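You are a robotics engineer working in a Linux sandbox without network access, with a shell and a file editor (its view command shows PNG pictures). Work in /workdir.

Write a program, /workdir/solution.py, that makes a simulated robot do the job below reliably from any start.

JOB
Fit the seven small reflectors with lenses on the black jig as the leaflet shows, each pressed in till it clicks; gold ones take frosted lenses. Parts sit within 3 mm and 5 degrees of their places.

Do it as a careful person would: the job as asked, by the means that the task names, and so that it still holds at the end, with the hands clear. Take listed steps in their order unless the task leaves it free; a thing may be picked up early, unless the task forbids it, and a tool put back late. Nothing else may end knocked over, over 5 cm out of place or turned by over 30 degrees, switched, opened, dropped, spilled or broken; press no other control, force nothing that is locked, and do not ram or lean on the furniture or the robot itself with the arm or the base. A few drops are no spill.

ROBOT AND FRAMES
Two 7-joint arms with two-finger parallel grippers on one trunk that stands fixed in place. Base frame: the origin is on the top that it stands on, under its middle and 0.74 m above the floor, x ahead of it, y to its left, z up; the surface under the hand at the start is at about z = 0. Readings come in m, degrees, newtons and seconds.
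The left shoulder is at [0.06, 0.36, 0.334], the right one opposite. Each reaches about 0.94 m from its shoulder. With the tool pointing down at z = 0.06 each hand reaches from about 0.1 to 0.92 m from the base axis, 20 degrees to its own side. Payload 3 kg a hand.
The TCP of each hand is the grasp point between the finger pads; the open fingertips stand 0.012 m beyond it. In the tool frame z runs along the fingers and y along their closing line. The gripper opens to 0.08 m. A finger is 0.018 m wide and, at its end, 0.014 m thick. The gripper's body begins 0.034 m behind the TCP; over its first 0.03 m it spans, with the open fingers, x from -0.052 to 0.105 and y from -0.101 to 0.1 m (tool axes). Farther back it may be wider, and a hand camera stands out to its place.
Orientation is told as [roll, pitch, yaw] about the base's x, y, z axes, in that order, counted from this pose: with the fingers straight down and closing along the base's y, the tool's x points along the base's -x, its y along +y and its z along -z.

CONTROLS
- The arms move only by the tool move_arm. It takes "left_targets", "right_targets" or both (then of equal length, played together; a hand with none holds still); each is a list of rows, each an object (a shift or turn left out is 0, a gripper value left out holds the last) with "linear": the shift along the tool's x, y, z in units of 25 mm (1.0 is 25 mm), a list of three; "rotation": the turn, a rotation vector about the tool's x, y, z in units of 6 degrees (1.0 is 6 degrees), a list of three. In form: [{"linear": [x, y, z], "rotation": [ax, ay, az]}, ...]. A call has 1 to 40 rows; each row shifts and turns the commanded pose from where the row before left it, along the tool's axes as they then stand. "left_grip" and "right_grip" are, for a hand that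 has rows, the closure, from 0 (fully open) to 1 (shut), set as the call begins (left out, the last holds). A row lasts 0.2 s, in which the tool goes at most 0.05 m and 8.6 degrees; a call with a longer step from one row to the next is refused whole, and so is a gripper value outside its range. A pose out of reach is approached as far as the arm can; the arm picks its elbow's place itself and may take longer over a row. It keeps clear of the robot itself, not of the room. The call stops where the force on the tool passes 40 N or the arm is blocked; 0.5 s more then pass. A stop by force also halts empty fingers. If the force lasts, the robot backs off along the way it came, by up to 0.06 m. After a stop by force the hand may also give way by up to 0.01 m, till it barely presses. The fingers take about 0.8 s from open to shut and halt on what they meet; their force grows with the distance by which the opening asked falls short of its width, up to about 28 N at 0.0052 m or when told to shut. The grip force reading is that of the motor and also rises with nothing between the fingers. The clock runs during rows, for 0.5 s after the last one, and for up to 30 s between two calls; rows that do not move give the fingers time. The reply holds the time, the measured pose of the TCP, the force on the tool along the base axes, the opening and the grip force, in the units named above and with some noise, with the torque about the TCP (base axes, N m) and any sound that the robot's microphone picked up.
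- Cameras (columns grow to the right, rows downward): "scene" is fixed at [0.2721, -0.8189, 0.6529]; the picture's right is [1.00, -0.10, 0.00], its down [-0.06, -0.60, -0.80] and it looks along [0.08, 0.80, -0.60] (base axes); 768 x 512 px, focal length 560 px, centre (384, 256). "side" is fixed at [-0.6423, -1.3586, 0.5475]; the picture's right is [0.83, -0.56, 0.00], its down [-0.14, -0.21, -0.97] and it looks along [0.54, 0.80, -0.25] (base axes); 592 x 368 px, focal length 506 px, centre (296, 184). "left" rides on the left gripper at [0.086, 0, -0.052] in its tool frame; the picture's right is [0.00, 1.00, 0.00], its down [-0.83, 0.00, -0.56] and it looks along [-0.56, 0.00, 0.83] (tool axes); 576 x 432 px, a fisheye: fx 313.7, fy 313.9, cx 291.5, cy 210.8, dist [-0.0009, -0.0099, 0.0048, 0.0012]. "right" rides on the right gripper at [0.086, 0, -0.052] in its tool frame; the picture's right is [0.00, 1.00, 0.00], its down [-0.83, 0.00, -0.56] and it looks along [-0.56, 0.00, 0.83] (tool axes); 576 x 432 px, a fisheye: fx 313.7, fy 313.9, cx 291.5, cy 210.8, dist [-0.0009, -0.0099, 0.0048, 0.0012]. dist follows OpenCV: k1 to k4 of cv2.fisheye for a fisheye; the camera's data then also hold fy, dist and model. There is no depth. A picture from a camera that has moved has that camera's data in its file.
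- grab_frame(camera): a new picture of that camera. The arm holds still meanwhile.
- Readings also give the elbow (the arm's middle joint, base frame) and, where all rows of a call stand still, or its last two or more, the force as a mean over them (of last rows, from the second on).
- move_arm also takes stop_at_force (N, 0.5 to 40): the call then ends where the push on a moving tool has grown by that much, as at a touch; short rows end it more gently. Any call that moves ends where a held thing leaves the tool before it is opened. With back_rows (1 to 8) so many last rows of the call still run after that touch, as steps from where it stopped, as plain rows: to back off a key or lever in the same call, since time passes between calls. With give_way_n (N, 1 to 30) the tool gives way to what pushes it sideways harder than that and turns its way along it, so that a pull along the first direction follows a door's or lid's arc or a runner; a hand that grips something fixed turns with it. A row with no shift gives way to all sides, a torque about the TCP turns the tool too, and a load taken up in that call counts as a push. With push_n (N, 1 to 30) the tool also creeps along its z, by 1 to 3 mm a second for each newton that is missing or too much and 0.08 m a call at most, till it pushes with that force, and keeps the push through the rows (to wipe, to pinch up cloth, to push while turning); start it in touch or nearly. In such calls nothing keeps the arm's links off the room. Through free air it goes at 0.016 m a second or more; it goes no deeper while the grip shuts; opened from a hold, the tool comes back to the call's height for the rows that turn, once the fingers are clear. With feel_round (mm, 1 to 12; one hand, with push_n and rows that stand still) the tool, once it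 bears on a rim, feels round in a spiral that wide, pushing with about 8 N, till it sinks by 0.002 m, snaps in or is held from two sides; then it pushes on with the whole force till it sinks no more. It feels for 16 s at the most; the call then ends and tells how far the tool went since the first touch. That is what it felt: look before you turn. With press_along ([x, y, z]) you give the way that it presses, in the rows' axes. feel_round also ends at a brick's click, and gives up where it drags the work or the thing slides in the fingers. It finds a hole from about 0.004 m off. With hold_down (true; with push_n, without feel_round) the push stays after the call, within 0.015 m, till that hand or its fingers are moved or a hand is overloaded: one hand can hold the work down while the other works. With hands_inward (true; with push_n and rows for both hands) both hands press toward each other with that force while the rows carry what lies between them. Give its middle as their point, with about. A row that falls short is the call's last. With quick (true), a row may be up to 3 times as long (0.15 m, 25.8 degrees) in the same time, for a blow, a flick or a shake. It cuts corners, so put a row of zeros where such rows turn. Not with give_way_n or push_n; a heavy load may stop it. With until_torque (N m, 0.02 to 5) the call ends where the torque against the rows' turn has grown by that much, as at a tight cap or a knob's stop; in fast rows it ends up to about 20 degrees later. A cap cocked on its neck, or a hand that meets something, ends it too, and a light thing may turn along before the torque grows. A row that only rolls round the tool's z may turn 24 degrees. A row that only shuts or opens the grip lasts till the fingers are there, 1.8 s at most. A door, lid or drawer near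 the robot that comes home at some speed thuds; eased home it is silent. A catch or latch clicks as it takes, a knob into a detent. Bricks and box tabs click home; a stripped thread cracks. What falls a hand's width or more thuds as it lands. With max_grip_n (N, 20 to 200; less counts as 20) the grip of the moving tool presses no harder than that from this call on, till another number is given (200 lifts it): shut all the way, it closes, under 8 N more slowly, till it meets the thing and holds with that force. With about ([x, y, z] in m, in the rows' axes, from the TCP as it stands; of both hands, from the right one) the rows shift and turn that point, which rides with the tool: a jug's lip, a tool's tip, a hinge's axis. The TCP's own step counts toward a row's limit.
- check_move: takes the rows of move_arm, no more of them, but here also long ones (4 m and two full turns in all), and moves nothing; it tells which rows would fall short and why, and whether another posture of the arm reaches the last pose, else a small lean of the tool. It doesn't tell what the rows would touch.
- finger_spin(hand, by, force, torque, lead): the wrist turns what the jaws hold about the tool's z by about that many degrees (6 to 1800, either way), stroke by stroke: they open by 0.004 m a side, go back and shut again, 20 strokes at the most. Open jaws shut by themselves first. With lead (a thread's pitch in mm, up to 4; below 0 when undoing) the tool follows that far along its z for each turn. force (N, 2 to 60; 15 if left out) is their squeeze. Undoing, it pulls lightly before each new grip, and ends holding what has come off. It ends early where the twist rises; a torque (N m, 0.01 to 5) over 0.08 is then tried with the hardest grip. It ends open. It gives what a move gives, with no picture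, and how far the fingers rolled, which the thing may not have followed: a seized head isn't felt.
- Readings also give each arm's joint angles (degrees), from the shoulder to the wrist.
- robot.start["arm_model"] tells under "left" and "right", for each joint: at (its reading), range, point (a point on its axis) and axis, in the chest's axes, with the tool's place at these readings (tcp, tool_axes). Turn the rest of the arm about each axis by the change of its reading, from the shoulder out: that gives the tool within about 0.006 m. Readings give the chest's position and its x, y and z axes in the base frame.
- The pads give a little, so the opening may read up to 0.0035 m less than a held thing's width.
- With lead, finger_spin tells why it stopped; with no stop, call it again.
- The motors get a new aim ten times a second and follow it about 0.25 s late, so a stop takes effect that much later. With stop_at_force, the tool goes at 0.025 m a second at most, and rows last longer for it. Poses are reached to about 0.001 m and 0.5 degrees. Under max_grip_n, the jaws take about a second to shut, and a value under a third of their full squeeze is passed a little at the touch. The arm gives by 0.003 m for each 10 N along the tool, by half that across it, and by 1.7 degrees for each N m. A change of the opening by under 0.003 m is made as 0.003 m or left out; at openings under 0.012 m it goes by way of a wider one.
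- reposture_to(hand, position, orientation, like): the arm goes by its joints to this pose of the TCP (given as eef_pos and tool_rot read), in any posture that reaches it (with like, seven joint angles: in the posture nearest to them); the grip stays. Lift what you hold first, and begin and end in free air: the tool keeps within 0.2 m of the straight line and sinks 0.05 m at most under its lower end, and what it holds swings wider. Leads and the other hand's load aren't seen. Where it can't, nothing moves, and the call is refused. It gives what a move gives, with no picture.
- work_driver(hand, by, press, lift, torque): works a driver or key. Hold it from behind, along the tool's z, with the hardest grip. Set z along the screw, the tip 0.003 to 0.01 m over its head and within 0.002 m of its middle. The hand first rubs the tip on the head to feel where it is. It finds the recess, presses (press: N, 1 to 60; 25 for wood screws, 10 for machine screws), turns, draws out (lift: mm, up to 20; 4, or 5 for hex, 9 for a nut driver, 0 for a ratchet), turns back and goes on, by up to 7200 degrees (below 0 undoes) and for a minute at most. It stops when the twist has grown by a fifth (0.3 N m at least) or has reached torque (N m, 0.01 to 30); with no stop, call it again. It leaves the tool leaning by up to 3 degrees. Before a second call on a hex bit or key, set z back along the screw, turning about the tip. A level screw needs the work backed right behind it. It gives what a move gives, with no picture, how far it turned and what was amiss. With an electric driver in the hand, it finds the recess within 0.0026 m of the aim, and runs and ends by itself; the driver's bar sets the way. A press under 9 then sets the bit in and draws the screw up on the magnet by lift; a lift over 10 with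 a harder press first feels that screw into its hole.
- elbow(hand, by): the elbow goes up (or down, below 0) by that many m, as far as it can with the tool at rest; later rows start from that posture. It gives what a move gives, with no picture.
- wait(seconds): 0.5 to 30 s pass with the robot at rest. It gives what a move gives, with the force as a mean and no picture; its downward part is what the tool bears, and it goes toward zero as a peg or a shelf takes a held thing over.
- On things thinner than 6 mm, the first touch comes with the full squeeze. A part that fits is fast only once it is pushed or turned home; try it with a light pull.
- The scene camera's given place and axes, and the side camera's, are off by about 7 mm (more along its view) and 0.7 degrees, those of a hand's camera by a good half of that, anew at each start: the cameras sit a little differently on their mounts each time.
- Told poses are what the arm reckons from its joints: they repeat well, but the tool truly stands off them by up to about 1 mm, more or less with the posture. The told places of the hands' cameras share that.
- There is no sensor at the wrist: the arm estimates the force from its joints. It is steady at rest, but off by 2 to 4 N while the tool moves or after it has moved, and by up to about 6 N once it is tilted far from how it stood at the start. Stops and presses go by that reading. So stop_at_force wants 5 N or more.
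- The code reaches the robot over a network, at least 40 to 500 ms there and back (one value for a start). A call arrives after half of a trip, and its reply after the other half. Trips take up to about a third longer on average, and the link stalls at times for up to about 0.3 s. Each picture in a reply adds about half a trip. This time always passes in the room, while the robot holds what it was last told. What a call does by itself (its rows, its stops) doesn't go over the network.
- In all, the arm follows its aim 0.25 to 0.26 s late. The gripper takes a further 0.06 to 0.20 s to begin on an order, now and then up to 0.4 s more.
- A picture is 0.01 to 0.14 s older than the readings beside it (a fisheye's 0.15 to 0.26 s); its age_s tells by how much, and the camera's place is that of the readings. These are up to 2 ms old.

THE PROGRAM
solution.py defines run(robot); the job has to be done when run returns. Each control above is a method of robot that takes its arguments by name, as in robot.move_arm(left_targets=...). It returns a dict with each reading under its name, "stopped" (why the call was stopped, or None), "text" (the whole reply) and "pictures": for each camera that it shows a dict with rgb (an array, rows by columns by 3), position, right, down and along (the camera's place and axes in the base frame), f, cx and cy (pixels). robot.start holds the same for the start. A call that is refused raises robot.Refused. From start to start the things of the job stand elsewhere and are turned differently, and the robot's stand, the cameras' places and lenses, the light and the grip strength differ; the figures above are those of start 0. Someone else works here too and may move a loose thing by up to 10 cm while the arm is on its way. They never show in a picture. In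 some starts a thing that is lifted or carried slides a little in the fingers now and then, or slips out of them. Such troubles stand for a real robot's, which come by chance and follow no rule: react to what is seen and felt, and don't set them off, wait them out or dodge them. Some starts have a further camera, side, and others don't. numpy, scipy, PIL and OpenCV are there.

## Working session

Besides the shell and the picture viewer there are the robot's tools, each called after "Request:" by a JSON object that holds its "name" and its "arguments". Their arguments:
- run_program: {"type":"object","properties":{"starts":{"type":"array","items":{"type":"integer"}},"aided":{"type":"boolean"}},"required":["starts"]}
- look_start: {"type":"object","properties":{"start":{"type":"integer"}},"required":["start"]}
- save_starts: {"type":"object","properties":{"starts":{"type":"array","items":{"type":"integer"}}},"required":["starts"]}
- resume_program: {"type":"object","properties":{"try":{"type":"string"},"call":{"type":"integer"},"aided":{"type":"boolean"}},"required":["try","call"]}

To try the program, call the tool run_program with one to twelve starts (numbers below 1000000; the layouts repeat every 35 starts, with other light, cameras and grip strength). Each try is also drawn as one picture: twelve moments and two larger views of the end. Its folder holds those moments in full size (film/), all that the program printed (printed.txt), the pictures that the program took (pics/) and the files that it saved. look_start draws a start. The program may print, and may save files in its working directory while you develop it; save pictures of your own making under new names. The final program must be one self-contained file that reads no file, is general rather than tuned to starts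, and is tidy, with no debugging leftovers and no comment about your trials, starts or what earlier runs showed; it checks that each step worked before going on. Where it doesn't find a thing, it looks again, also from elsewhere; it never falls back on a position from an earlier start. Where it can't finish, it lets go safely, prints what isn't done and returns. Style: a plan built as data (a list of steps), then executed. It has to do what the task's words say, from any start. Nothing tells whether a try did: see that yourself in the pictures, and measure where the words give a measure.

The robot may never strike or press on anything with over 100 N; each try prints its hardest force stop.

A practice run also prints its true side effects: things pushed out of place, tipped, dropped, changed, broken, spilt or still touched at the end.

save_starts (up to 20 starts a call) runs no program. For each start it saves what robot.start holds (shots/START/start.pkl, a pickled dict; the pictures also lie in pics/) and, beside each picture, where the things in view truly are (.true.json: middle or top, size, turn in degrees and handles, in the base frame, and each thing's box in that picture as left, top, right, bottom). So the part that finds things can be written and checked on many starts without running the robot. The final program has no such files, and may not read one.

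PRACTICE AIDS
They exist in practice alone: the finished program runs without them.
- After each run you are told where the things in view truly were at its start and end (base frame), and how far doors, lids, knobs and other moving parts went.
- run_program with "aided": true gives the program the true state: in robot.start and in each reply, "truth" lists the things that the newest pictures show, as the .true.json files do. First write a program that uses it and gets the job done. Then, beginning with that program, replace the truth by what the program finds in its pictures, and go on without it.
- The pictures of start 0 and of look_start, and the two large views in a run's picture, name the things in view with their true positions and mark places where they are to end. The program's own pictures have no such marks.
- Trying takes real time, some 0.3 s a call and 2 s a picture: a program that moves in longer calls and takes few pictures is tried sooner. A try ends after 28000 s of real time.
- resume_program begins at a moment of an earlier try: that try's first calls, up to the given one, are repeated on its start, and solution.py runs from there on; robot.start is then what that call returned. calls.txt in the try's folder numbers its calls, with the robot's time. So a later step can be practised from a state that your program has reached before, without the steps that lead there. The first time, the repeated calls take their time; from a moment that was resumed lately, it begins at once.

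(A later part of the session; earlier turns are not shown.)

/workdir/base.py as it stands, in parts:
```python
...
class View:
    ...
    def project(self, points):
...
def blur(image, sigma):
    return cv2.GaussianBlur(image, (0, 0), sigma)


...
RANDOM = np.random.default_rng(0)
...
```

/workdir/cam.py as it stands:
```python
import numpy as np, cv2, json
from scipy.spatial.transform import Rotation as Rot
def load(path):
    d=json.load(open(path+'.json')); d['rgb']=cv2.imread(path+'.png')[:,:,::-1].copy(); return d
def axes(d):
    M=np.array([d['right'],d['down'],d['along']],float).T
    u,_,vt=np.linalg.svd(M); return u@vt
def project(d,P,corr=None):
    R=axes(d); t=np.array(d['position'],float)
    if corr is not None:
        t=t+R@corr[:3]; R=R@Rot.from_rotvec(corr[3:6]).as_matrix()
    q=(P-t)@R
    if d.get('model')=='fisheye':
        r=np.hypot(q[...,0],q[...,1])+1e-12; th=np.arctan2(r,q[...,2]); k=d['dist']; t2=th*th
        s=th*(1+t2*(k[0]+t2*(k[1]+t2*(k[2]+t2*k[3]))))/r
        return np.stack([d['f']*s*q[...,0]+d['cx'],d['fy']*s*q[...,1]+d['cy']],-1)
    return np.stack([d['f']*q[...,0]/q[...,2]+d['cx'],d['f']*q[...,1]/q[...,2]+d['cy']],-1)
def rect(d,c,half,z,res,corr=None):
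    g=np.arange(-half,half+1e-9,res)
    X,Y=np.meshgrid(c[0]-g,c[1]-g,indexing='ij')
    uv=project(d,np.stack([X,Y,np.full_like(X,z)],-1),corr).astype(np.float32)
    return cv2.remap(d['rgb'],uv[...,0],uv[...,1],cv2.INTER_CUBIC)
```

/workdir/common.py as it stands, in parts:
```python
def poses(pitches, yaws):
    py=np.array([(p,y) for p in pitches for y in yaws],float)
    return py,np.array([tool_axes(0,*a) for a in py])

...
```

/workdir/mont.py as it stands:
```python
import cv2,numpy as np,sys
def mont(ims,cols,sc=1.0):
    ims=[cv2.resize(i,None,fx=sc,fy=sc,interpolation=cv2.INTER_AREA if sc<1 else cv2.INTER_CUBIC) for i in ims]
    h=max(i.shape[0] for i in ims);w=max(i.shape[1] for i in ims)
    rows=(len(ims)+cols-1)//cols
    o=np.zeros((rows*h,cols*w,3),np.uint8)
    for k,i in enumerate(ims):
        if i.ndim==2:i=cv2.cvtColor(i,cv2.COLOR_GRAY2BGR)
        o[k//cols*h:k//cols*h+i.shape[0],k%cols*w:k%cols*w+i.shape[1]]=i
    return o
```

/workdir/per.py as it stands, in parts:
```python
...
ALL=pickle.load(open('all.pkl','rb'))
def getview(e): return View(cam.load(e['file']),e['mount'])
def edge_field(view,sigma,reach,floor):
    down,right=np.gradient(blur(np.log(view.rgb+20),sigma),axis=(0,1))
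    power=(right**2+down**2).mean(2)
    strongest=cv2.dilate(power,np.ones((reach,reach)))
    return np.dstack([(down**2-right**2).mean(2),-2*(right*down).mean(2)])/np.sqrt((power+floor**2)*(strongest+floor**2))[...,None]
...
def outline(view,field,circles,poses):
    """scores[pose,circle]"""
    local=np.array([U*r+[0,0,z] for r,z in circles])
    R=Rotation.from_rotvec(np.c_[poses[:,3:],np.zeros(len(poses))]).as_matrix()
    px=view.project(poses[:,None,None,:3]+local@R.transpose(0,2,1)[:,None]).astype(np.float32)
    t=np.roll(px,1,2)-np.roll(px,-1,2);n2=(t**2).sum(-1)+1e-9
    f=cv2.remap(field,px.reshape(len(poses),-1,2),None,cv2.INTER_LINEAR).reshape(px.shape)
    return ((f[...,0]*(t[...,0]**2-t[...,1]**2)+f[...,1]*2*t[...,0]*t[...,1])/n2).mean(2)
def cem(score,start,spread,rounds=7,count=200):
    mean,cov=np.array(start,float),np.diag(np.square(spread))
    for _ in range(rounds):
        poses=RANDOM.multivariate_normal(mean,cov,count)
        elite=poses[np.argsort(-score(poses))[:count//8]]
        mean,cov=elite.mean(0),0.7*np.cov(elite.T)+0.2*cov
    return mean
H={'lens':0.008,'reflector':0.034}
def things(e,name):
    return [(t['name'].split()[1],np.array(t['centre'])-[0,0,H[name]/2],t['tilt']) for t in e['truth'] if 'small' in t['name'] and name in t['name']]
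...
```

View /workdir/v/a.png

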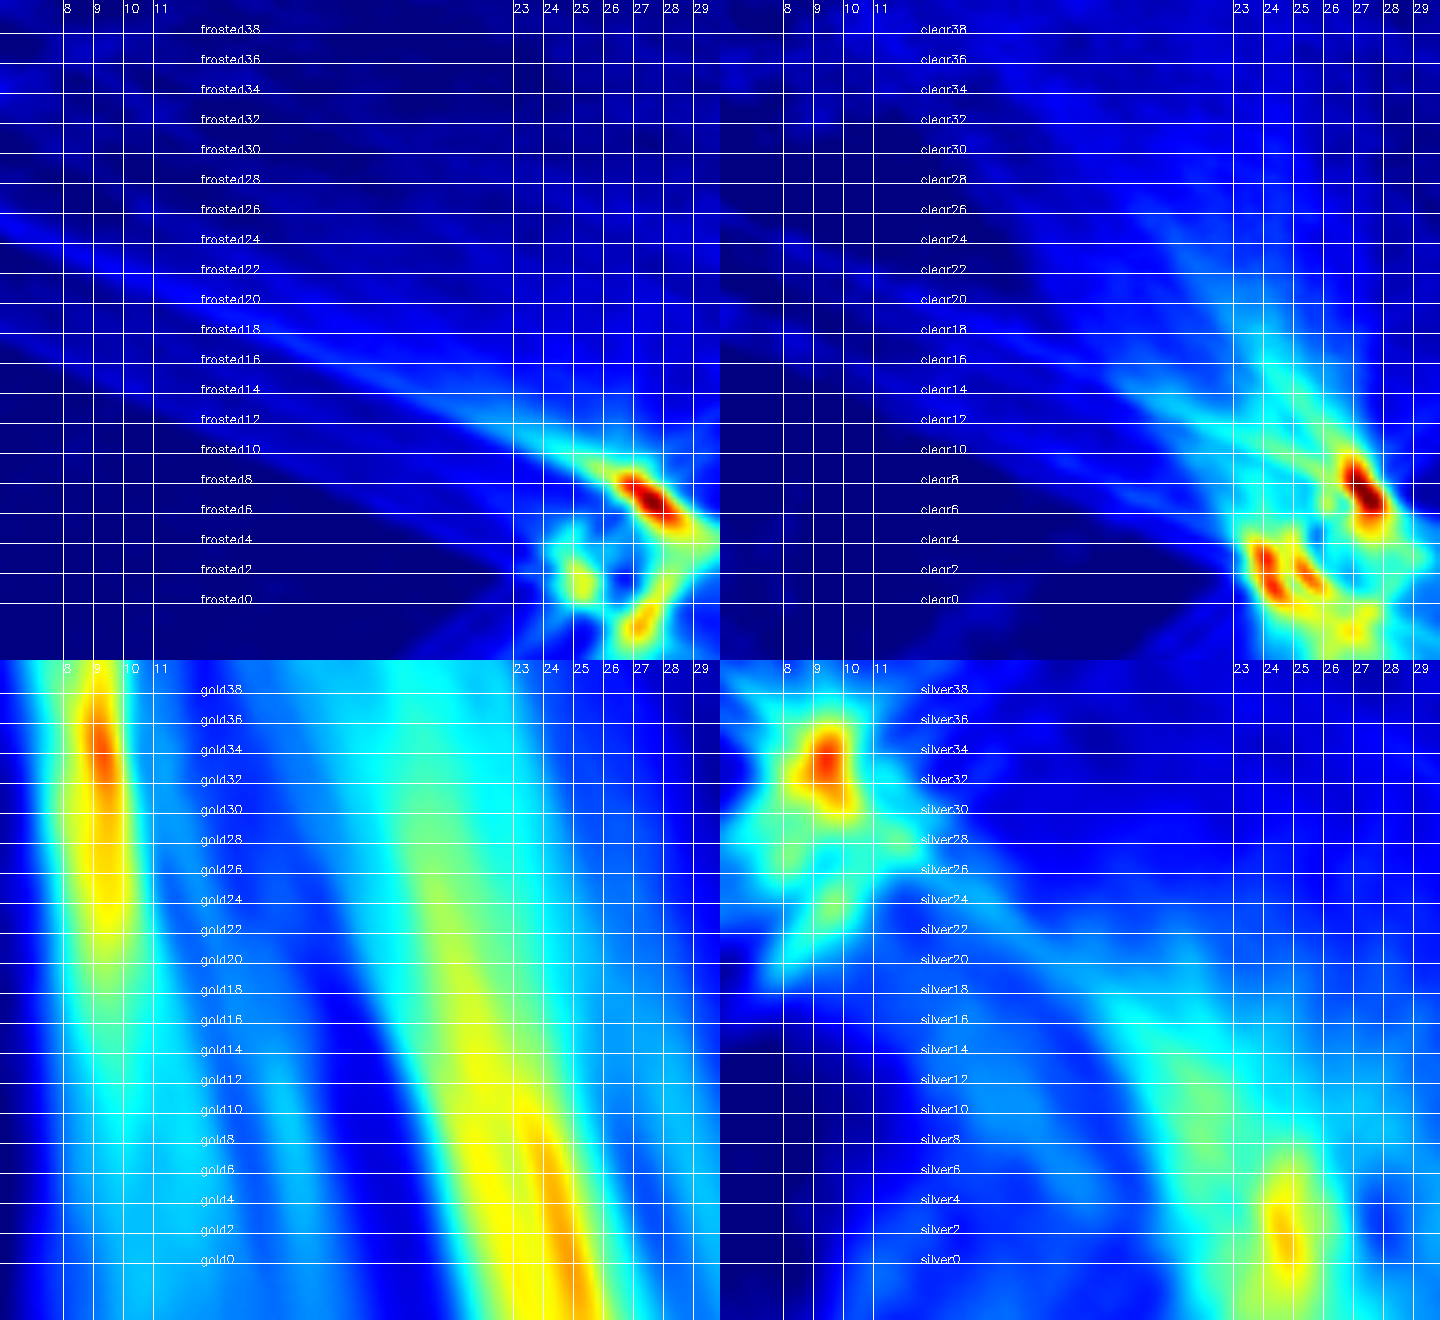

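```bash
cd /workdir && cat > ev1.py <<'E'
from per import *
C={'lens':[(0.0273,0.0075),(0.0253,0.0018),(0.0273,0.0)],'reflector':[(0.0094,0.0337),(0.0248,0.0012)]}
res={}
for e in ALL:
    if e['tag'] not in('hover','low','after','over') or e['run'].endswith('11'): continue
    name='lens' if e['hand']=='left' else 'reflector'
    th=things(e,name)
    if not th: continue
    aim=e['place']+e['axes'][:,2]*((0.0175 if name=='lens' else 0.044)-e['place'][2])/e['axes'][2,2] if e['tag']=='hover' else e['place']
    kind,foot,tilt=min(th,key=lambda t:np.linalg.norm(t[1][:2]-aim[:2]))
    if np.linalg.norm(foot[:2]-aim[:2])>0.03: continue
    v=getview(e);F1=edge_field(v,1.5,3,0.008);F=edge_field(v,0.7,7,0.012)
    true=np.round((e['jig'][:2]-[0.005,0])/0.01)*0.01+[0.005,0];off=np.r_[e['jig'][:2]-true,0]
    st=np.r_[foot+RANDOM.normal(0,0.001,3)*[1,1,0],0,0]
    for mode,sp in (('xy',[.002,.002,0,0,0]),('xyz',[.002,.002,.002,0,0]),('5',[.002,.002,.002,.08,.08])):
        sp=np.array(sp)
        p=cem(lambda P:outline(v,F1,C[name],P).mean(1),st,sp,3,200)
        p=cem(lambda P:outline(v,F,C[name],P).mean(1),p,sp/2,7,200)
        res.setdefault((e['tag'],kind,mode),[]).append(np.r_[(p[:3]-foot-off)*1000,np.degrees(np.hypot(*p[3:]))-tilt,outline(v,F,C[name],p[None]).mean(),outline(v,F1,C[name],p[None]).mean()])
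for k in sorted(res):
    r=np.array(res[k]);h=np.hypot(r[:,0],r[:,1])
    print(k,len(r),'xy rms %.2f max %.2f | z %.2f±%.2f max %.1f | tilt %.1f max %.1f | score %.2f min %.2f coarse %.2f min %.2f'%(np.sqrt((h**2).mean()),h.max(),r[:,2].mean(),r[:,2].std(),abs(r[:,2]).max(),abs(r[:,3]).mean(),abs(r[:,3]).max(),r[:,4].mean(),r[:,4].min(),r[:,5].mean(),r[:,5].min()))
E
time OMP_NUM_THREADS=1 python3 ev1.py
```

```text
('after', 'clear', '5') 25 xy rms 1.22 max 2.30 | z -0.04±1.04 max 2.2 | tilt 2.7 max 7.5 | score 0.54 min 0.46 coarse 0.64 min 0.58
('after', 'clear', 'xy') 25 xy rms 0.96 max 2.82 | z 0.00±0.00 max 0.0 | tilt 0.2 max 6.0 | score 0.49 min 0.39 coarse 0.59 min 0.52
('after', 'clear', 'xyz') 25 xy rms 1.60 max 3.75 | z -0.80±1.35 max 2.6 | tilt 0.2 max 6.0 | score 0.51 min 0.39 coarse 0.62 min 0.52
('after', 'frosted', '5') 18 xy rms 0.51 max 0.71 | z 0.29±0.20 max 0.7 | tilt 0.5 max 2.6 | score 0.66 min 0.55 coarse 0.77 min 0.66
('after', 'frosted', 'xy') 18 xy rms 0.53 max 0.88 | z 0.00±0.00 max 0.0 | tilt 0.0 max 0.0 | score 0.64 min 0.53 coarse 0.77 min 0.65
('after', 'frosted', 'xyz') 18 xy rms 0.54 max 1.00 | z 0.40±0.29 max 1.1 | tilt 0.0 max 0.0 | score 0.65 min 0.54 coarse 0.77 min 0.66
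('after', 'gold', '5') 20 xy rms 1.26 max 3.28 | z -0.59±1.92 max 5.0 | tilt 4.3 max 8.2 | score 0.68 min 0.60 coarse 0.79 min 0.71
('after', 'gold', 'xy') 20 xy rms 0.88 max 2.35 | z 0.00±0.00 max 0.0 | tilt 0.3 max 7.0 | score 0.56 min 0.45 coarse 0.72 min 0.56
('after', 'gold', 'xyz') 20 xy rms 1.32 max 3.68 | z 0.01±3.32 max 6.5 | tilt 0.3 max 7.0 | score 0.60 min 0.45 coarse 0.74 min 0.56
('after', 'silver', '5') 44 xy rms 1.96 max 4.47 | z -0.59±1.72 max 4.7 | tilt 3.6 max 7.7 | score 0.57 min 0.45 coarse 0.66 min 0.54
('after', 'silver', 'xy') 44 xy rms 1.71 max 3.22 | z 0.00±0.00 max 0.0 | tilt 3.7 max 11.0 | score 0.47 min 0.31 coarse 0.55 min 0.41
('after', 'silver', 'xyz') 44 xy rms 1.50 max 3.24 | z 0.08±2.46 max 4.8 | tilt 3.7 max 11.0 | score 0.50 min 0.38 coarse 0.58 min 0.45
('hover', 'clear', '5') 25 xy rms 0.72 max 1.29 | z 0.43±0.44 max 1.3 | tilt 1.4 max 6.5 | score 0.60 min 0.53 coarse 0.70 min 0.59
('hover', 'clear', 'xy') 25 xy rms 0.75 max 1.55 | z 0.00±0.00 max 0.0 | tilt 0.2 max 6.0 | score 0.57 min 0.40 coarse 0.66 min 0.55
('hover', 'clear', 'xyz') 25 xy rms 1.05 max 2.59 | z 0.31±0.97 max 3.1 | tilt 0.2 max 6.0 | score 0.59 min 0.44 coarse 0.69 min 0.59
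('hover', 'frosted', '5') 18 xy rms 0.59 max 0.93 | z 0.31±0.30 max 1.1 | tilt 1.0 max 3.0 | score 0.59 min 0.52 coarse 0.70 min 0.62
('hover', 'frosted', 'xy') 18 xy rms 0.63 max 0.95 | z 0.00±0.00 max 0.0 | tilt 0.0 max 0.0 | score 0.58 min 0.50 coarse 0.69 min 0.62
('hover', 'frosted', 'xyz') 18 xy rms 0.62 max 1.11 | z 0.13±0.37 max 0.8 | tilt 0.0 max 0.0 | score 0.59 min 0.50 coarse 0.69 min 0.61
('hover', 'gold', '5') 20 xy rms 1.31 max 2.13 | z -2.78±1.82 max 5.3 | tilt 2.2 max 4.6 | score 0.59 min 0.51 coarse 0.74 min 0.68
('hover', 'gold', 'xy') 20 xy rms 1.08 max 2.39 | z 0.00±0.00 max 0.0 | tilt 0.3 max 7.0 | score 0.53 min 0.46 coarse 0.69 min 0.59
('hover', 'gold', 'xyz') 20 xy rms 1.50 max 4.18 | z -2.38±2.82 max 7.3 | tilt 0.3 max 7.0 | score 0.56 min 0.50 coarse 0.71 min 0.62
('hover', 'silver', '5') 46 xy rms 1.64 max 3.20 | z -0.13±2.36 max 4.8 | tilt 3.3 max 7.4 | score 0.59 min 0.47 coarse 0.68 min 0.53
('hover', 'silver', 'xy') 46 xy rms 1.72 max 3.51 | z 0.00±0.00 max 0.0 | tilt 3.2 max 11.0 | score 0.49 min 0.35 coarse 0.58 min 0.42
('hover', 'silver', 'xyz') 46 xy rms 1.42 max 3.72 | z 0.95±2.80 max 6.3 | tilt 3.2 max 11.0 | score 0.52 min 0.38 coarse 0.62 min 0.43
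('low', 'clear', '5') 25 xy rms 0.84 max 1.43 | z 0.08±0.51 max 1.5 | tilt 1.0 max 3.7 | score 0.57 min 0.50 coarse 0.69 min 0.59
('low', 'clear', 'xy') 25 xy rms 0.94 max 2.61 | z 0.00±0.00 max 0.0 | tilt 0.3 max 7.0 | score 0.52 min 0.31 coarse 0.64 min 0.47
('low', 'clear', 'xyz') 25 xy rms 0.81 max 2.88 | z 0.28±0.36 max 1.0 | tilt 0.3 max 7.0 | score 0.54 min 0.32 coarse 0.66 min 0.48
('low', 'frosted', '5') 18 xy rms 0.56 max 1.06 | z 0.08±0.34 max 0.7 | tilt 0.4 max 0.9 | score 0.64 min 0.55 coarse 0.75 min 0.64
('low', 'frosted', 'xy') 18 xy rms 0.64 max 1.15 | z 0.00±0.00 max 0.0 | tilt 0.0 max 0.0 | score 0.62 min 0.48 coarse 0.74 min 0.62
('low', 'frosted', 'xyz') 18 xy rms 0.51 max 0.92 | z 0.11±0.35 max 0.8 | tilt 0.0 max 0.0 | score 0.63 min 0.55 coarse 0.75 min 0.63
('low', 'gold', '5') 20 xy rms 1.15 max 2.55 | z -0.16±1.01 max 2.3 | tilt 1.4 max 4.9 | score 0.51 min 0.46 coarse 0.59 min 0.55
('low', 'gold', 'xy') 20 xy rms 0.64 max 1.21 | z 0.00±0.00 max 0.0 | tilt 0.3 max 5.0 | score 0.47 min 0.35 coarse 0.57 min 0.47
('low', 'gold', 'xyz') 20 xy rms 0.92 max 2.52 | z -0.33±1.62 max 6.5 | tilt 0.3 max 5.0 | score 0.48 min 0.36 coarse 0.57 min 0.48
('low', 'silver', '5') 44 xy rms 2.90 max 5.12 | z -0.96±1.76 max 4.5 | tilt 2.1 max 4.5 | score 0.46 min 0.32 coarse 0.54 min 0.39
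('low', 'silver', 'xy') 44 xy rms 1.83 max 5.28 | z 0.00±0.00 max 0.0 | tilt 2.8 max 11.0 | score 0.34 min 0.23 coarse 0.42 min 0.31
('low', 'silver', 'xyz') 44 xy rms 2.96 max 5.05 | z -0.95±2.19 max 5.0 | tilt 2.8 max 11.0 | score 0.40 min 0.24 coarse 0.47 min 0.34
('over', 'clear', '5') 25 xy rms 0.82 max 1.60 | z -0.13±0.72 max 2.9 | tilt 1.9 max 7.3 | score 0.53 min 0.44 coarse 0.64 min 0.54
('over', 'clear', 'xy') 25 xy rms 0.82 max 1.90 | z 0.00±0.00 max 0.0 | tilt 0.3 max 7.0 | score 0.48 min 0.26 coarse 0.59 min 0.38
('over', 'clear', 'xyz') 25 xy rms 1.11 max 4.93 | z 0.02±0.86 max 2.8 | tilt 0.3 max 7.0 | score 0.49 min 0.28 coarse 0.61 min 0.39
('over', 'frosted', '5') 18 xy rms 0.72 max 1.57 | z 0.23±0.27 max 0.7 | tilt 0.4 max 1.1 | score 0.63 min 0.56 coarse 0.74 min 0.65
('over', 'frosted', 'xy') 18 xy rms 0.86 max 1.65 | z 0.00±0.00 max 0.0 | tilt 0.0 max 0.0 | score 0.60 min 0.48 coarse 0.72 min 0.61
('over', 'frosted', 'xyz') 18 xy rms 0.66 max 1.36 | z 0.26±0.35 max 0.9 | tilt 0.0 max 0.0 | score 0.62 min 0.55 coarse 0.73 min 0.64
('over', 'gold', '5') 20 xy rms 0.99 max 1.86 | z 1.17±1.22 max 4.0 | tilt 1.4 max 3.1 | score 0.48 min 0.40 coarse 0.55 min 0.47
('over', 'gold', 'xy') 20 xy rms 0.66 max 1.36 | z -0.00±0.00 max 0.0 | tilt 0.3 max 5.0 | score 0.43 min 0.36 coarse 0.51 min 0.43
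('over', 'gold', 'xyz') 20 xy rms 0.91 max 1.48 | z 1.39±1.11 max 4.0 | tilt 0.3 max 5.0 | score 0.45 min 0.37 coarse 0.53 min 0.43
('over', 'silver', '5') 44 xy rms 2.20 max 6.50 | z 0.21±1.94 max 4.6 | tilt 2.3 max 5.7 | score 0.47 min 0.33 coarse 0.55 min 0.39
('over', 'silver', 'xy') 44 xy rms 1.34 max 3.55 | z 0.00±0.00 max 0.0 | tilt 2.7 max 11.0 | score 0.35 min 0.25 coarse 0.42 min 0.29
('over', 'silver', 'xyz') 44 xy rms 2.37 max 5.45 | z 0.13±1.91 max 5.9 | tilt 2.7 max 11.0 | score 0.39 min 0.27 coarse 0.45 min 0.33
real	0m40.011s
user	0m39.122s
sys	0m0.820s
```

```bash
cd /workdir && cat > crops.py <<'E'
from per import *
def target(e,name):
    th=things(e,name)
    if not th: return None
    aim=e['place']+e['axes'][:,2]*((0.0175 if name=='lens' else 0.044)-e['place'][2])/e['axes'][2,2] if e['tag']=='hover' else e['place']
    kind,foot,tilt=min(th,key=lambda t:np.linalg.norm(t[1][:2]-aim[:2]))
    if np.linalg.norm(foot[:2]-aim[:2])>0.03: return None
    true=np.round((e['jig'][:2]-[0.005,0])/0.01)*0.01+[0.005,0]
    return kind,foot+np.r_[e['jig'][:2]-true,0],tilt
def crop(e,v,foot,circles=(),half=80,sc=2,gain=1.6):
    c=v.project(foot+[0,0,0.012]).round().astype(int)
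    im=cv2.copyMakeBorder(cv2.imread(e['file']+'.png'),200,200,200,200,0)[c[1]+200-half:c[1]+200+half,c[0]+200-half:c[0]+200+half]
    im=cv2.resize((255*np.clip(im/255*gain,0,1)**0.8).astype(np.uint8),None,fx=sc,fy=sc,interpolation=cv2.INTER_CUBIC)
    for pts in circles:
        for p in (v.project(pts)-c+half+.5)*sc-.5: cv2.circle(im,tuple((p*16).round().astype(int)),12,(0,255,0),-1,cv2.LINE_AA,4)
    return im
if __name__=='__main__':
    ims=[]
    for tag in sys.argv[2:]:
        E=[e for e in ALL if e['tag']==tag and e['hand']=='right' and not e['run'].endswith('11')]
        E=[(e,t) for e in E if (t:=target(e,'reflector')) and t[2]==0]
        for k in np.linspace(0,len(E)-1,int(sys.argv[1])).astype(int):
            e,(kind,foot,tilt)=E[k];v=getview(e)
            ims.append(crop(e,v,foot,[foot+U[::4]*r+[0,0,z] for r,z in C['reflector']],half=75))
    cv2.imwrite('v/a.png',mont(ims,5))
E
python3 crops.py 10 hover low
```

```text
(no output)
```

View /workdir/v/a.png

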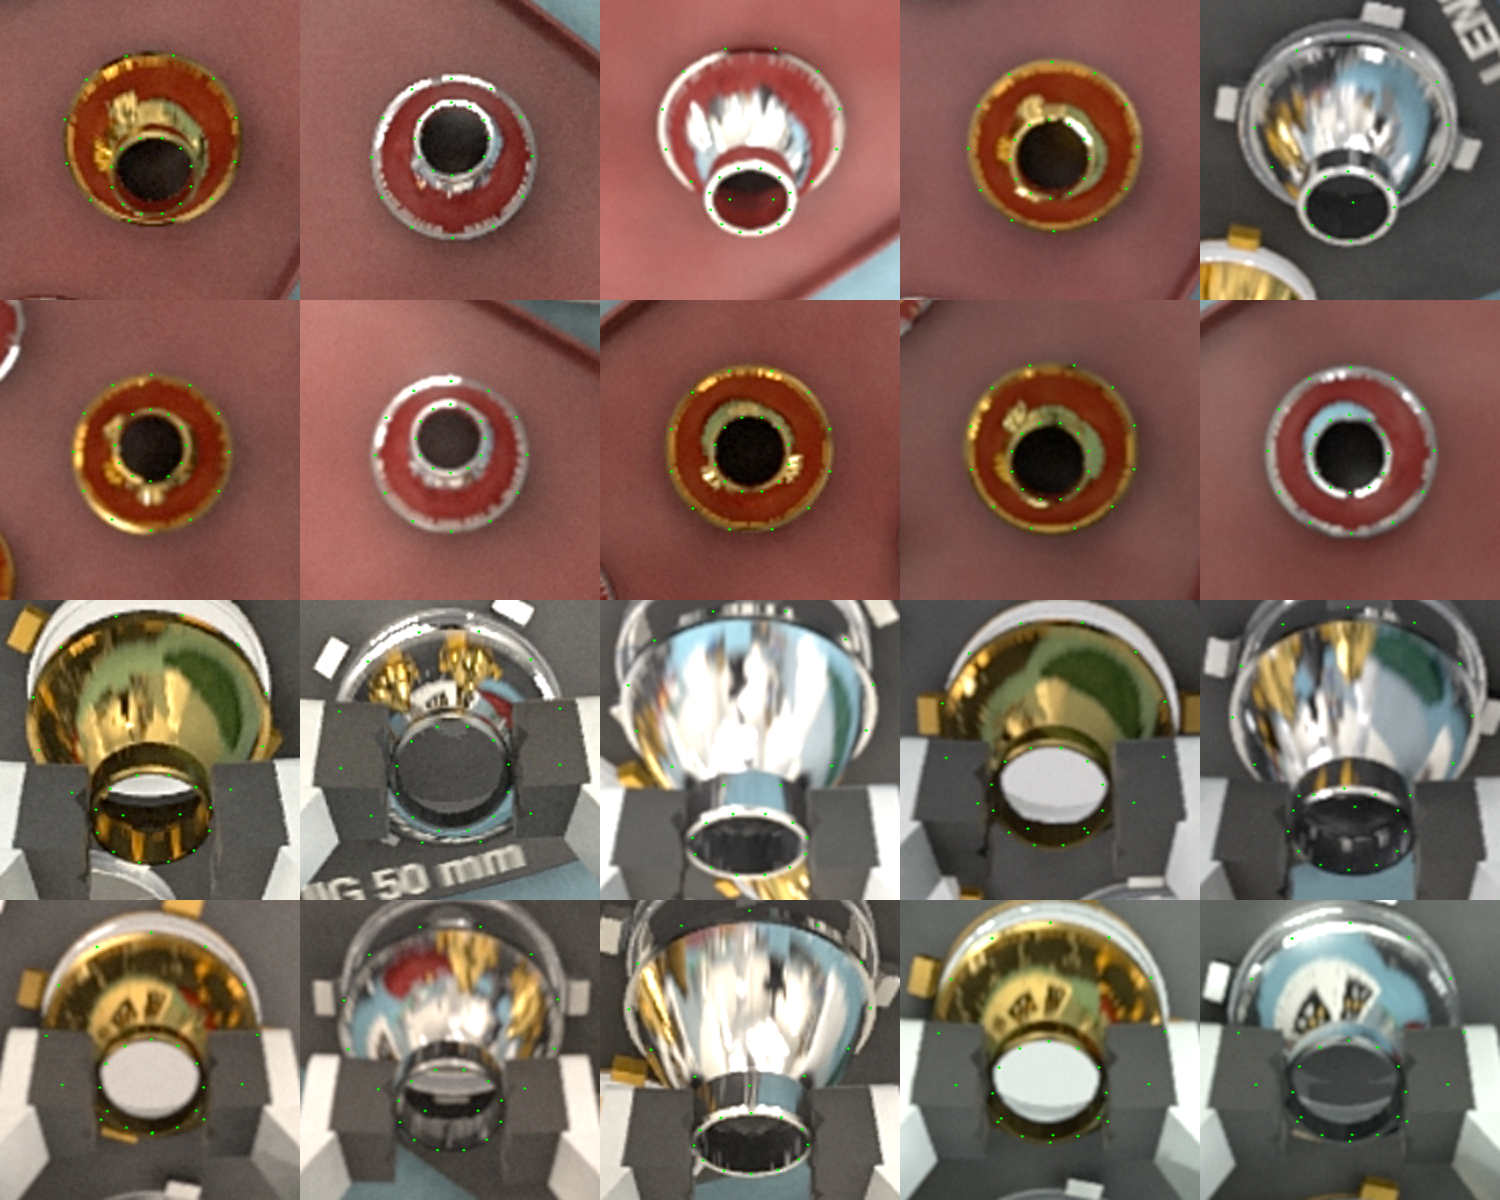

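```bash
cd /workdir && cat > per2.py <<'E'
from crops import *
def grad_field(view,sigma,reach,floor):
    down,right=np.gradient(blur(np.log(view.rgb[...,1]+20),sigma))
    power=right**2+down**2
    return np.dstack([right,down])/np.sqrt(cv2.dilate(power,np.ones((reach,reach)))+floor**2)[...,None]
def rise(view,field,circles,poses):
    local=np.array([U*r+[0,0,z] for r,z in circles])
    R=Rotation.from_rotvec(np.c_[poses[:,3:],np.zeros(len(poses))]).as_matrix()
    px=view.project(poses[:,None,None,:3]+local@R.transpose(0,2,1)[:,None]).astype(np.float32)
    t=np.roll(px,1,2)-np.roll(px,-1,2);n=np.sqrt((t**2).sum(-1))+1e-9
    f=cv2.remap(field,px.reshape(len(poses),-1,2),None,cv2.INTER_LINEAR).reshape(px.shape)
    return ((f[...,0]*t[...,1]-f[...,1]*t[...,0])/n)
if __name__=='__main__':
    rr,zz=np.meshgrid(np.arange(0.006,0.030,0.0002),np.arange(0.040,-0.004,-0.0004))
    acc={};cnt={}
    for e in ALL:
        if e['tag'] not in('hover','after') or e['run'].endswith('11'): continue
        name='lens' if e['hand']=='left' else 'reflector'
        t=target(e,name)
        if not t or t[2]: continue
        kind,foot,_=t;kind+=' tray' if foot[2]<0.005 else ' jig'
        if cnt.get(kind,0)>=24: continue
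        v=getview(e);F=grad_field(v,0.7,9,0.012)
        s=np.concatenate([rise(v,F,list(zip(r,z)),np.r_[foot,0,0][None]).mean(2) for r,z in zip(rr,zz)])
        acc[kind]=acc.get(kind,0)+s;cnt[kind]=cnt.get(kind,0)+1
    out=[]
    for k in sorted(acc):
        a=acc[k]/cnt[k];print(k,cnt[k],a.max(),a.min())
        im=cv2.resize(cv2.applyColorMap(np.clip(a/0.45*127+128,0,255).astype(np.uint8),cv2.COLORMAP_JET),None,fx=4,fy=4)
        for r in list(range(8,12))+list(range(22,30)): cv2.line(im,((r-6)*20+2,0),((r-6)*20+2,700),(0,0,0));cv2.putText(im,str(r),((r-6)*20+3,12),0,.35,(0,0,0))
        for z in range(0,40,4): cv2.line(im,(0,(40-z)*10+2),(720,(40-z)*10+2),(0,0,0));cv2.putText(im,k+str(z),(150,(40-z)*10+2),0,.4,(0,0,0))
        out.append(im)
    cv2.imwrite('v/a.png',mont(out,3))
E
OMP_NUM_THREADS=1 python3 per2.py
```

```text
clear jig 24 0.45341575 -0.5013796
clear tray 24 0.34066868 -0.5425478
frosted jig 18 0.10471085 -0.61804
frosted tray 18 0.13383384 -0.6236665
gold jig 20 0.54619175 -0.71980375
gold tray 18 0.618726 -0.3042353
silver jig 24 0.604925 -0.3878008
silver tray 22 0.6444039 -0.50602835
```

View /workdir/v/a.png

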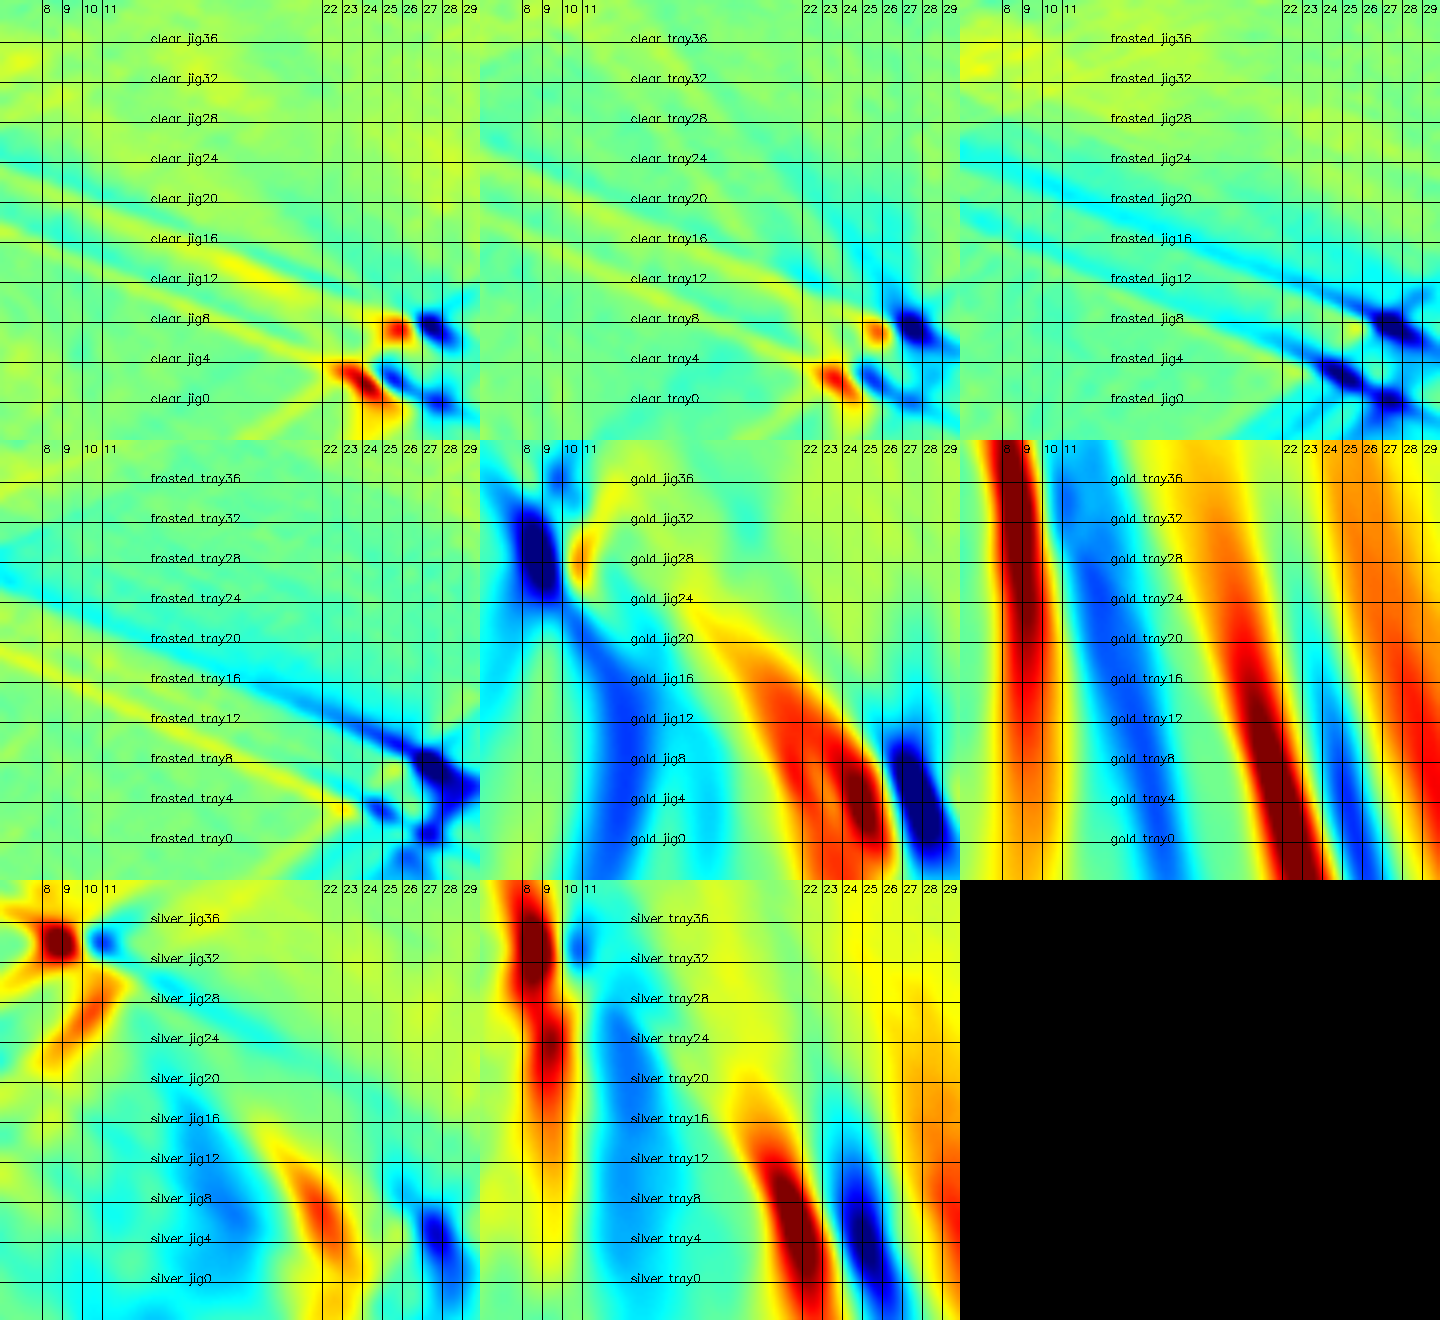

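```bash
cd /workdir && cat > ev2.py <<'E'
from per2 import *
M={'lens':np.array([(27.4,7.6,-1),(25.7,7.3,.4),(25.0,2.4,-.6),(23.8,2.2,.4),(27.4,0,-.5)]),
   'reflector':np.array([(8.7,33.8,1),(10.7,33.8,-.6),(22.3,3,.6),(25.1,2.5,-.6)])}
def sc(v,F,name,P):
    m=M[name];return rise(v,F,m[:,:2]/1000,P).mean(2)@m[:,2]/abs(m[:,2]).sum()
if __name__=='__main__':
  res={}
  for e in ALL:
    if e['tag'] not in('hover','low','after','up','over') or e['run'].endswith('11'): continue
    name='lens' if e['hand']=='left' else 'reflector'
    t=target(e,name)
    if not t: continue
    kind,foot,tilt=t
    if tilt: kind+=' tilted'
    elif e['tag']=='hover' and foot[2]>0.005: kind+=' jig'
    v=getview(e);F1=grad_field(v,1.4,11,0.008);F=grad_field(v,0.7,9,0.012)
    st=np.r_[foot+RANDOM.normal(0,0.001,3)*[1,1,0],0,0]
    for mode,sp in (('xy',[.002,.002,0,0,0]),('xyz',[.002,.002,.002,0,0]),('5',[.002,.002,.002,.08,.08])):
        if tilt and mode!='5': continue
        sp=np.array(sp)
        p=cem(lambda P:sc(v,F1,name,P),st,sp,3,200)
        p=cem(lambda P:sc(v,F,name,P),p,sp/2,7,200)
        res.setdefault((kind,e['tag'],mode),[]).append(np.r_[(p[:3]-foot)*1000,np.degrees(np.hypot(*p[3:]))-tilt,sc(v,F,name,p[None]),sc(v,F1,name,p[None])])
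  for k in sorted(res):
    r=np.array(res[k]);h=np.hypot(r[:,0],r[:,1])
    print(*k,len(r),'xy %.2f max %.2f | z %.2f±%.2f max %.1f | tilt %.1f max %.1f | %.2f min %.2f'%(np.sqrt((h**2).mean()),h.max(),r[:,2].mean(),r[:,2].std(),abs(r[:,2]).max(),abs(r[:,3]).mean(),abs(r[:,3]).max(),r[:,4].mean(),r[:,4].min()))
E
time OMP_NUM_THREADS=1 python3 ev2.py
```

```text
clear after 5 24 xy 0.77 max 1.27 | z 0.73±0.36 max 1.7 | tilt 1.3 max 5.6 | 0.45 min 0.37
clear after xy 24 xy 0.43 max 0.79 | z 0.00±0.00 max 0.0 | tilt 0.0 max 0.0 | 0.41 min 0.26
clear after xyz 24 xy 0.73 max 1.18 | z 0.82±0.42 max 1.6 | tilt 0.0 max 0.0 | 0.44 min 0.33
clear hover 5 24 xy 0.77 max 1.49 | z 0.61±0.37 max 1.5 | tilt 0.5 max 1.9 | 0.54 min 0.42
clear hover xy 24 xy 0.70 max 1.15 | z 0.00±0.00 max 0.0 | tilt 0.0 max 0.0 | 0.52 min 0.41
clear hover xyz 24 xy 0.74 max 1.45 | z 0.55±0.38 max 1.4 | tilt 0.0 max 0.0 | 0.53 min 0.42
clear low 5 24 xy 0.92 max 2.77 | z -0.03±0.38 max 0.9 | tilt 1.1 max 5.0 | 0.42 min 0.32
clear low xy 24 xy 0.59 max 1.36 | z 0.00±0.00 max 0.0 | tilt 0.0 max 0.0 | 0.40 min 0.30
clear low xyz 24 xy 0.58 max 1.18 | z 0.10±0.35 max 0.7 | tilt 0.0 max 0.0 | 0.41 min 0.31
clear over 5 24 xy 0.63 max 1.24 | z 0.03±0.36 max 0.7 | tilt 0.7 max 1.9 | 0.39 min 0.32
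clear over xy 24 xy 0.55 max 1.00 | z 0.00±0.00 max 0.0 | tilt 0.0 max 0.0 | 0.37 min 0.29
clear over xyz 24 xy 0.49 max 0.96 | z 0.03±0.34 max 0.9 | tilt 0.0 max 0.0 | 0.38 min 0.30
clear up 5 24 xy 0.86 max 1.71 | z -0.15±0.50 max 1.1 | tilt 0.7 max 1.7 | 0.43 min 0.28
clear up xy 24 xy 0.74 max 1.37 | z 0.00±0.00 max 0.0 | tilt 0.0 max 0.0 | 0.41 min 0.25
clear up xyz 24 xy 0.72 max 1.29 | z -0.13±0.35 max 0.7 | tilt 0.0 max 0.0 | 0.42 min 0.27
clear tilted after 5 1 xy 0.22 max 0.22 | z -0.23±0.00 max 0.2 | tilt 0.2 max 0.2 | 0.42 min 0.42
clear tilted hover 5 1 xy 0.30 max 0.30 | z -0.35±0.00 max 0.4 | tilt 0.0 max 0.0 | 0.48 min 0.48
clear tilted low 5 1 xy 1.06 max 1.06 | z -0.53±0.00 max 0.5 | tilt 0.3 max 0.3 | 0.37 min 0.37
clear tilted over 5 1 xy 0.65 max 0.65 | z -0.20±0.00 max 0.2 | tilt 0.1 max 0.1 | 0.34 min 0.34
clear tilted up 5 1 xy 0.64 max 0.64 | z 0.36±0.00 max 0.4 | tilt 0.5 max 0.5 | 0.35 min 0.35
frosted after 5 18 xy 0.54 max 0.75 | z 0.16±0.21 max 0.5 | tilt 0.6 max 2.9 | 0.46 min 0.40
frosted after xy 18 xy 0.51 max 0.89 | z 0.00±0.00 max 0.0 | tilt 0.0 max 0.0 | 0.46 min 0.38
frosted after xyz 18 xy 0.54 max 0.81 | z 0.08±0.25 max 0.5 | tilt 0.0 max 0.0 | 0.46 min 0.39
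frosted hover 5 18 xy 0.71 max 1.32 | z -0.14±0.32 max 1.1 | tilt 0.9 max 5.1 | 0.45 min 0.35
frosted hover xy 18 xy 0.68 max 0.98 | z 0.00±0.00 max 0.0 | tilt 0.0 max 0.0 | 0.45 min 0.31
frosted hover xyz 18 xy 0.66 max 1.08 | z 0.14±0.18 max 0.4 | tilt 0.0 max 0.0 | 0.45 min 0.31
frosted low 5 18 xy 0.59 max 1.06 | z -0.13±0.32 max 0.7 | tilt 0.4 max 1.8 | 0.42 min 0.33
frosted low xy 18 xy 0.66 max 1.16 | z 0.00±0.00 max 0.0 | tilt 0.0 max 0.0 | 0.40 min 0.29
frosted low xyz 18 xy 0.69 max 1.38 | z -0.25±0.31 max 0.6 | tilt 0.0 max 0.0 | 0.41 min 0.33
frosted over 5 18 xy 0.79 max 1.63 | z 0.02±0.23 max 0.4 | tilt 0.5 max 1.9 | 0.41 min 0.37
frosted over xy 18 xy 0.89 max 1.83 | z 0.00±0.00 max 0.0 | tilt 0.0 max 0.0 | 0.40 min 0.34
frosted over xyz 18 xy 0.80 max 1.58 | z -0.08±0.33 max 0.6 | tilt 0.0 max 0.0 | 0.41 min 0.37
frosted up 5 18 xy 0.75 max 1.42 | z -0.04±0.38 max 0.8 | tilt 0.5 max 2.1 | 0.42 min 0.36
frosted up xy 18 xy 0.68 max 1.24 | z 0.00±0.00 max 0.0 | tilt 0.0 max 0.0 | 0.40 min 0.34
frosted up xyz 18 xy 0.68 max 1.19 | z -0.06±0.32 max 0.8 | tilt 0.0 max 0.0 | 0.41 min 0.36
gold after 5 19 xy 3.11 max 5.29 | z 2.95±1.57 max 6.7 | tilt 6.3 max 13.0 | 0.21 min 0.12
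gold after xy 19 xy 3.57 max 4.92 | z 0.00±0.00 max 0.0 | tilt 0.0 max 0.0 | 0.13 min 0.06
gold after xyz 19 xy 3.20 max 6.45 | z 2.75±3.43 max 7.1 | tilt 0.0 max 0.0 | 0.15 min 0.08
gold hover 5 18 xy 0.81 max 1.20 | z 0.75±0.87 max 2.3 | tilt 0.8 max 2.4 | 0.56 min 0.42
gold hover xy 18 xy 0.68 max 1.00 | z 0.00±0.00 max 0.0 | tilt 0.0 max 0.0 | 0.54 min 0.37
gold hover xyz 18 xy 0.79 max 1.35 | z 0.87±1.04 max 3.5 | tilt 0.0 max 0.0 | 0.55 min 0.40
gold low 5 17 xy 3.62 max 5.43 | z 0.63±1.86 max 5.1 | tilt 4.8 max 11.1 | 0.18 min 0.10
gold low xy 17 xy 3.29 max 7.59 | z 0.00±0.00 max 0.0 | tilt 0.0 max 0.0 | 0.10 min 0.05
gold low xyz 17 xy 3.56 max 6.81 | z -0.68±3.26 max 5.9 | tilt 0.0 max 0.0 | 0.14 min 0.08
gold over 5 17 xy 2.47 max 4.19 | z -0.49±2.40 max 5.3 | tilt 4.4 max 8.6 | 0.16 min 0.09
gold over xy 17 xy 3.38 max 5.41 | z -0.00±0.00 max 0.0 | tilt 0.0 max 0.0 | 0.10 min 0.05
gold over xyz 17 xy 3.42 max 6.43 | z 0.50±3.18 max 7.0 | tilt 0.0 max 0.0 | 0.12 min 0.06
gold up 5 18 xy 1.24 max 2.30 | z 0.97±1.88 max 4.6 | tilt 4.6 max 6.1 | 0.21 min 0.05
gold up xy 18 xy 2.16 max 5.84 | z 0.00±0.00 max 0.0 | tilt 0.0 max 0.0 | 0.13 min 0.09
gold up xyz 18 xy 1.69 max 2.87 | z 1.09±2.28 max 6.7 | tilt 0.0 max 0.0 | 0.14 min 0.08
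gold jig hover 5 1 xy 4.90 max 4.90 | z 2.06±0.00 max 2.1 | tilt 9.9 max 9.9 | 0.27 min 0.27
gold jig hover xy 1 xy 2.94 max 2.94 | z 0.00±0.00 max 0.0 | tilt 0.0 max 0.0 | 0.11 min 0.11
gold jig hover xyz 1 xy 1.23 max 1.23 | z 4.21±0.00 max 4.2 | tilt 0.0 max 0.0 | 0.11 min 0.11
gold tilted after 5 1 xy 1.13 max 1.13 | z -0.47±0.00 max 0.5 | tilt 3.5 max 3.5 | 0.31 min 0.31
gold tilted hover 5 1 xy 2.24 max 2.24 | z -0.75±0.00 max 0.8 | tilt 0.8 max 0.8 | 0.29 min 0.29
gold tilted low 5 3 xy 2.83 max 4.35 | z 0.20±0.50 max 0.8 | tilt 3.4 max 7.3 | 0.18 min 0.14
gold tilted over 5 3 xy 2.90 max 3.76 | z 0.37±1.29 max 1.9 | tilt 3.3 max 6.9 | 0.19 min 0.13
gold tilted up 5 2 xy 2.11 max 2.81 | z -1.89±0.78 max 2.7 | tilt 3.6 max 6.4 | 0.20 min 0.16
silver after 5 26 xy 2.11 max 4.59 | z 2.30±1.50 max 5.2 | tilt 3.0 max 5.6 | 0.44 min 0.30
silver after xy 26 xy 0.79 max 1.71 | z 0.00±0.00 max 0.0 | tilt 0.0 max 0.0 | 0.36 min 0.23
silver after xyz 26 xy 1.89 max 3.07 | z 2.49±2.16 max 6.9 | tilt 0.0 max 0.0 | 0.39 min 0.26
silver hover 5 22 xy 0.84 max 1.79 | z 0.02±0.96 max 2.0 | tilt 1.0 max 2.6 | 0.61 min 0.51
silver hover xy 22 xy 0.64 max 1.13 | z 0.00±0.00 max 0.0 | tilt 0.0 max 0.0 | 0.58 min 0.41
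silver hover xyz 22 xy 0.65 max 1.10 | z 0.15±0.93 max 1.8 | tilt 0.0 max 0.0 | 0.59 min 0.41
silver low 5 29 xy 2.19 max 4.40 | z 0.41±1.77 max 3.5 | tilt 3.5 max 7.6 | 0.27 min 0.18
silver low xy 29 xy 1.32 max 2.63 | z 0.00±0.00 max 0.0 | tilt 0.0 max 0.0 | 0.20 min 0.10
silver low xyz 29 xy 1.81 max 4.25 | z 1.05±1.58 max 5.7 | tilt 0.0 max 0.0 | 0.22 min 0.10
silver over 5 29 xy 2.22 max 4.49 | z -0.13±1.50 max 4.1 | tilt 4.3 max 9.2 | 0.25 min -0.00
silver over xy 29 xy 1.83 max 3.88 | z 0.00±0.00 max 0.0 | tilt 0.0 max 0.0 | 0.20 min 0.08
silver over xyz 29 xy 1.88 max 4.87 | z 0.44±2.23 max 7.4 | tilt 0.0 max 0.0 | 0.21 min 0.10
silver up 5 30 xy 1.65 max 4.11 | z 0.34±1.65 max 2.9 | tilt 3.6 max 9.1 | 0.29 min 0.20
silver up xy 30 xy 1.33 max 2.32 | z -0.00±0.00 max 0.0 | tilt 0.0 max 0.0 | 0.23 min 0.10
silver up xyz 30 xy 1.33 max 2.84 | z 0.30±1.60 max 4.2 | tilt 0.0 max 0.0 | 0.24 min 0.14
silver jig hover 5 8 xy 1.95 max 3.29 | z 0.95±1.10 max 3.0 | tilt 1.8 max 2.9 | 0.50 min 0.46
silver jig hover xy 8 xy 0.56 max 0.81 | z 0.00±0.00 max 0.0 | tilt 0.0 max 0.0 | 0.47 min 0.42
silver jig hover xyz 8 xy 1.64 max 2.77 | z 1.01±1.47 max 3.1 | tilt 0.0 max 0.0 | 0.48 min 0.45
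silver tilted after 5 18 xy 2.57 max 4.83 | z -0.42±2.08 max 4.6 | tilt 3.2 max 8.8 | 0.41 min 0.19
silver tilted hover 5 16 xy 2.81 max 4.52 | z -0.34±2.67 max 6.0 | tilt 2.7 max 7.8 | 0.40 min 0.19
silver tilted low 5 15 xy 2.01 max 3.39 | z -0.30±1.20 max 3.0 | tilt 2.6 max 7.4 | 0.32 min 0.17
silver tilted over 5 15 xy 2.14 max 3.99 | z -0.60±0.84 max 2.2 | tilt 2.6 max 6.9 | 0.33 min 0.19
silver tilted up 5 16 xy 2.49 max 4.98 | z -0.63±1.59 max 4.6 | tilt 2.9 max 7.1 | 0.33 min 0.24
real	0m52.331s
user	0m52.103s
sys	0m0.188s
```

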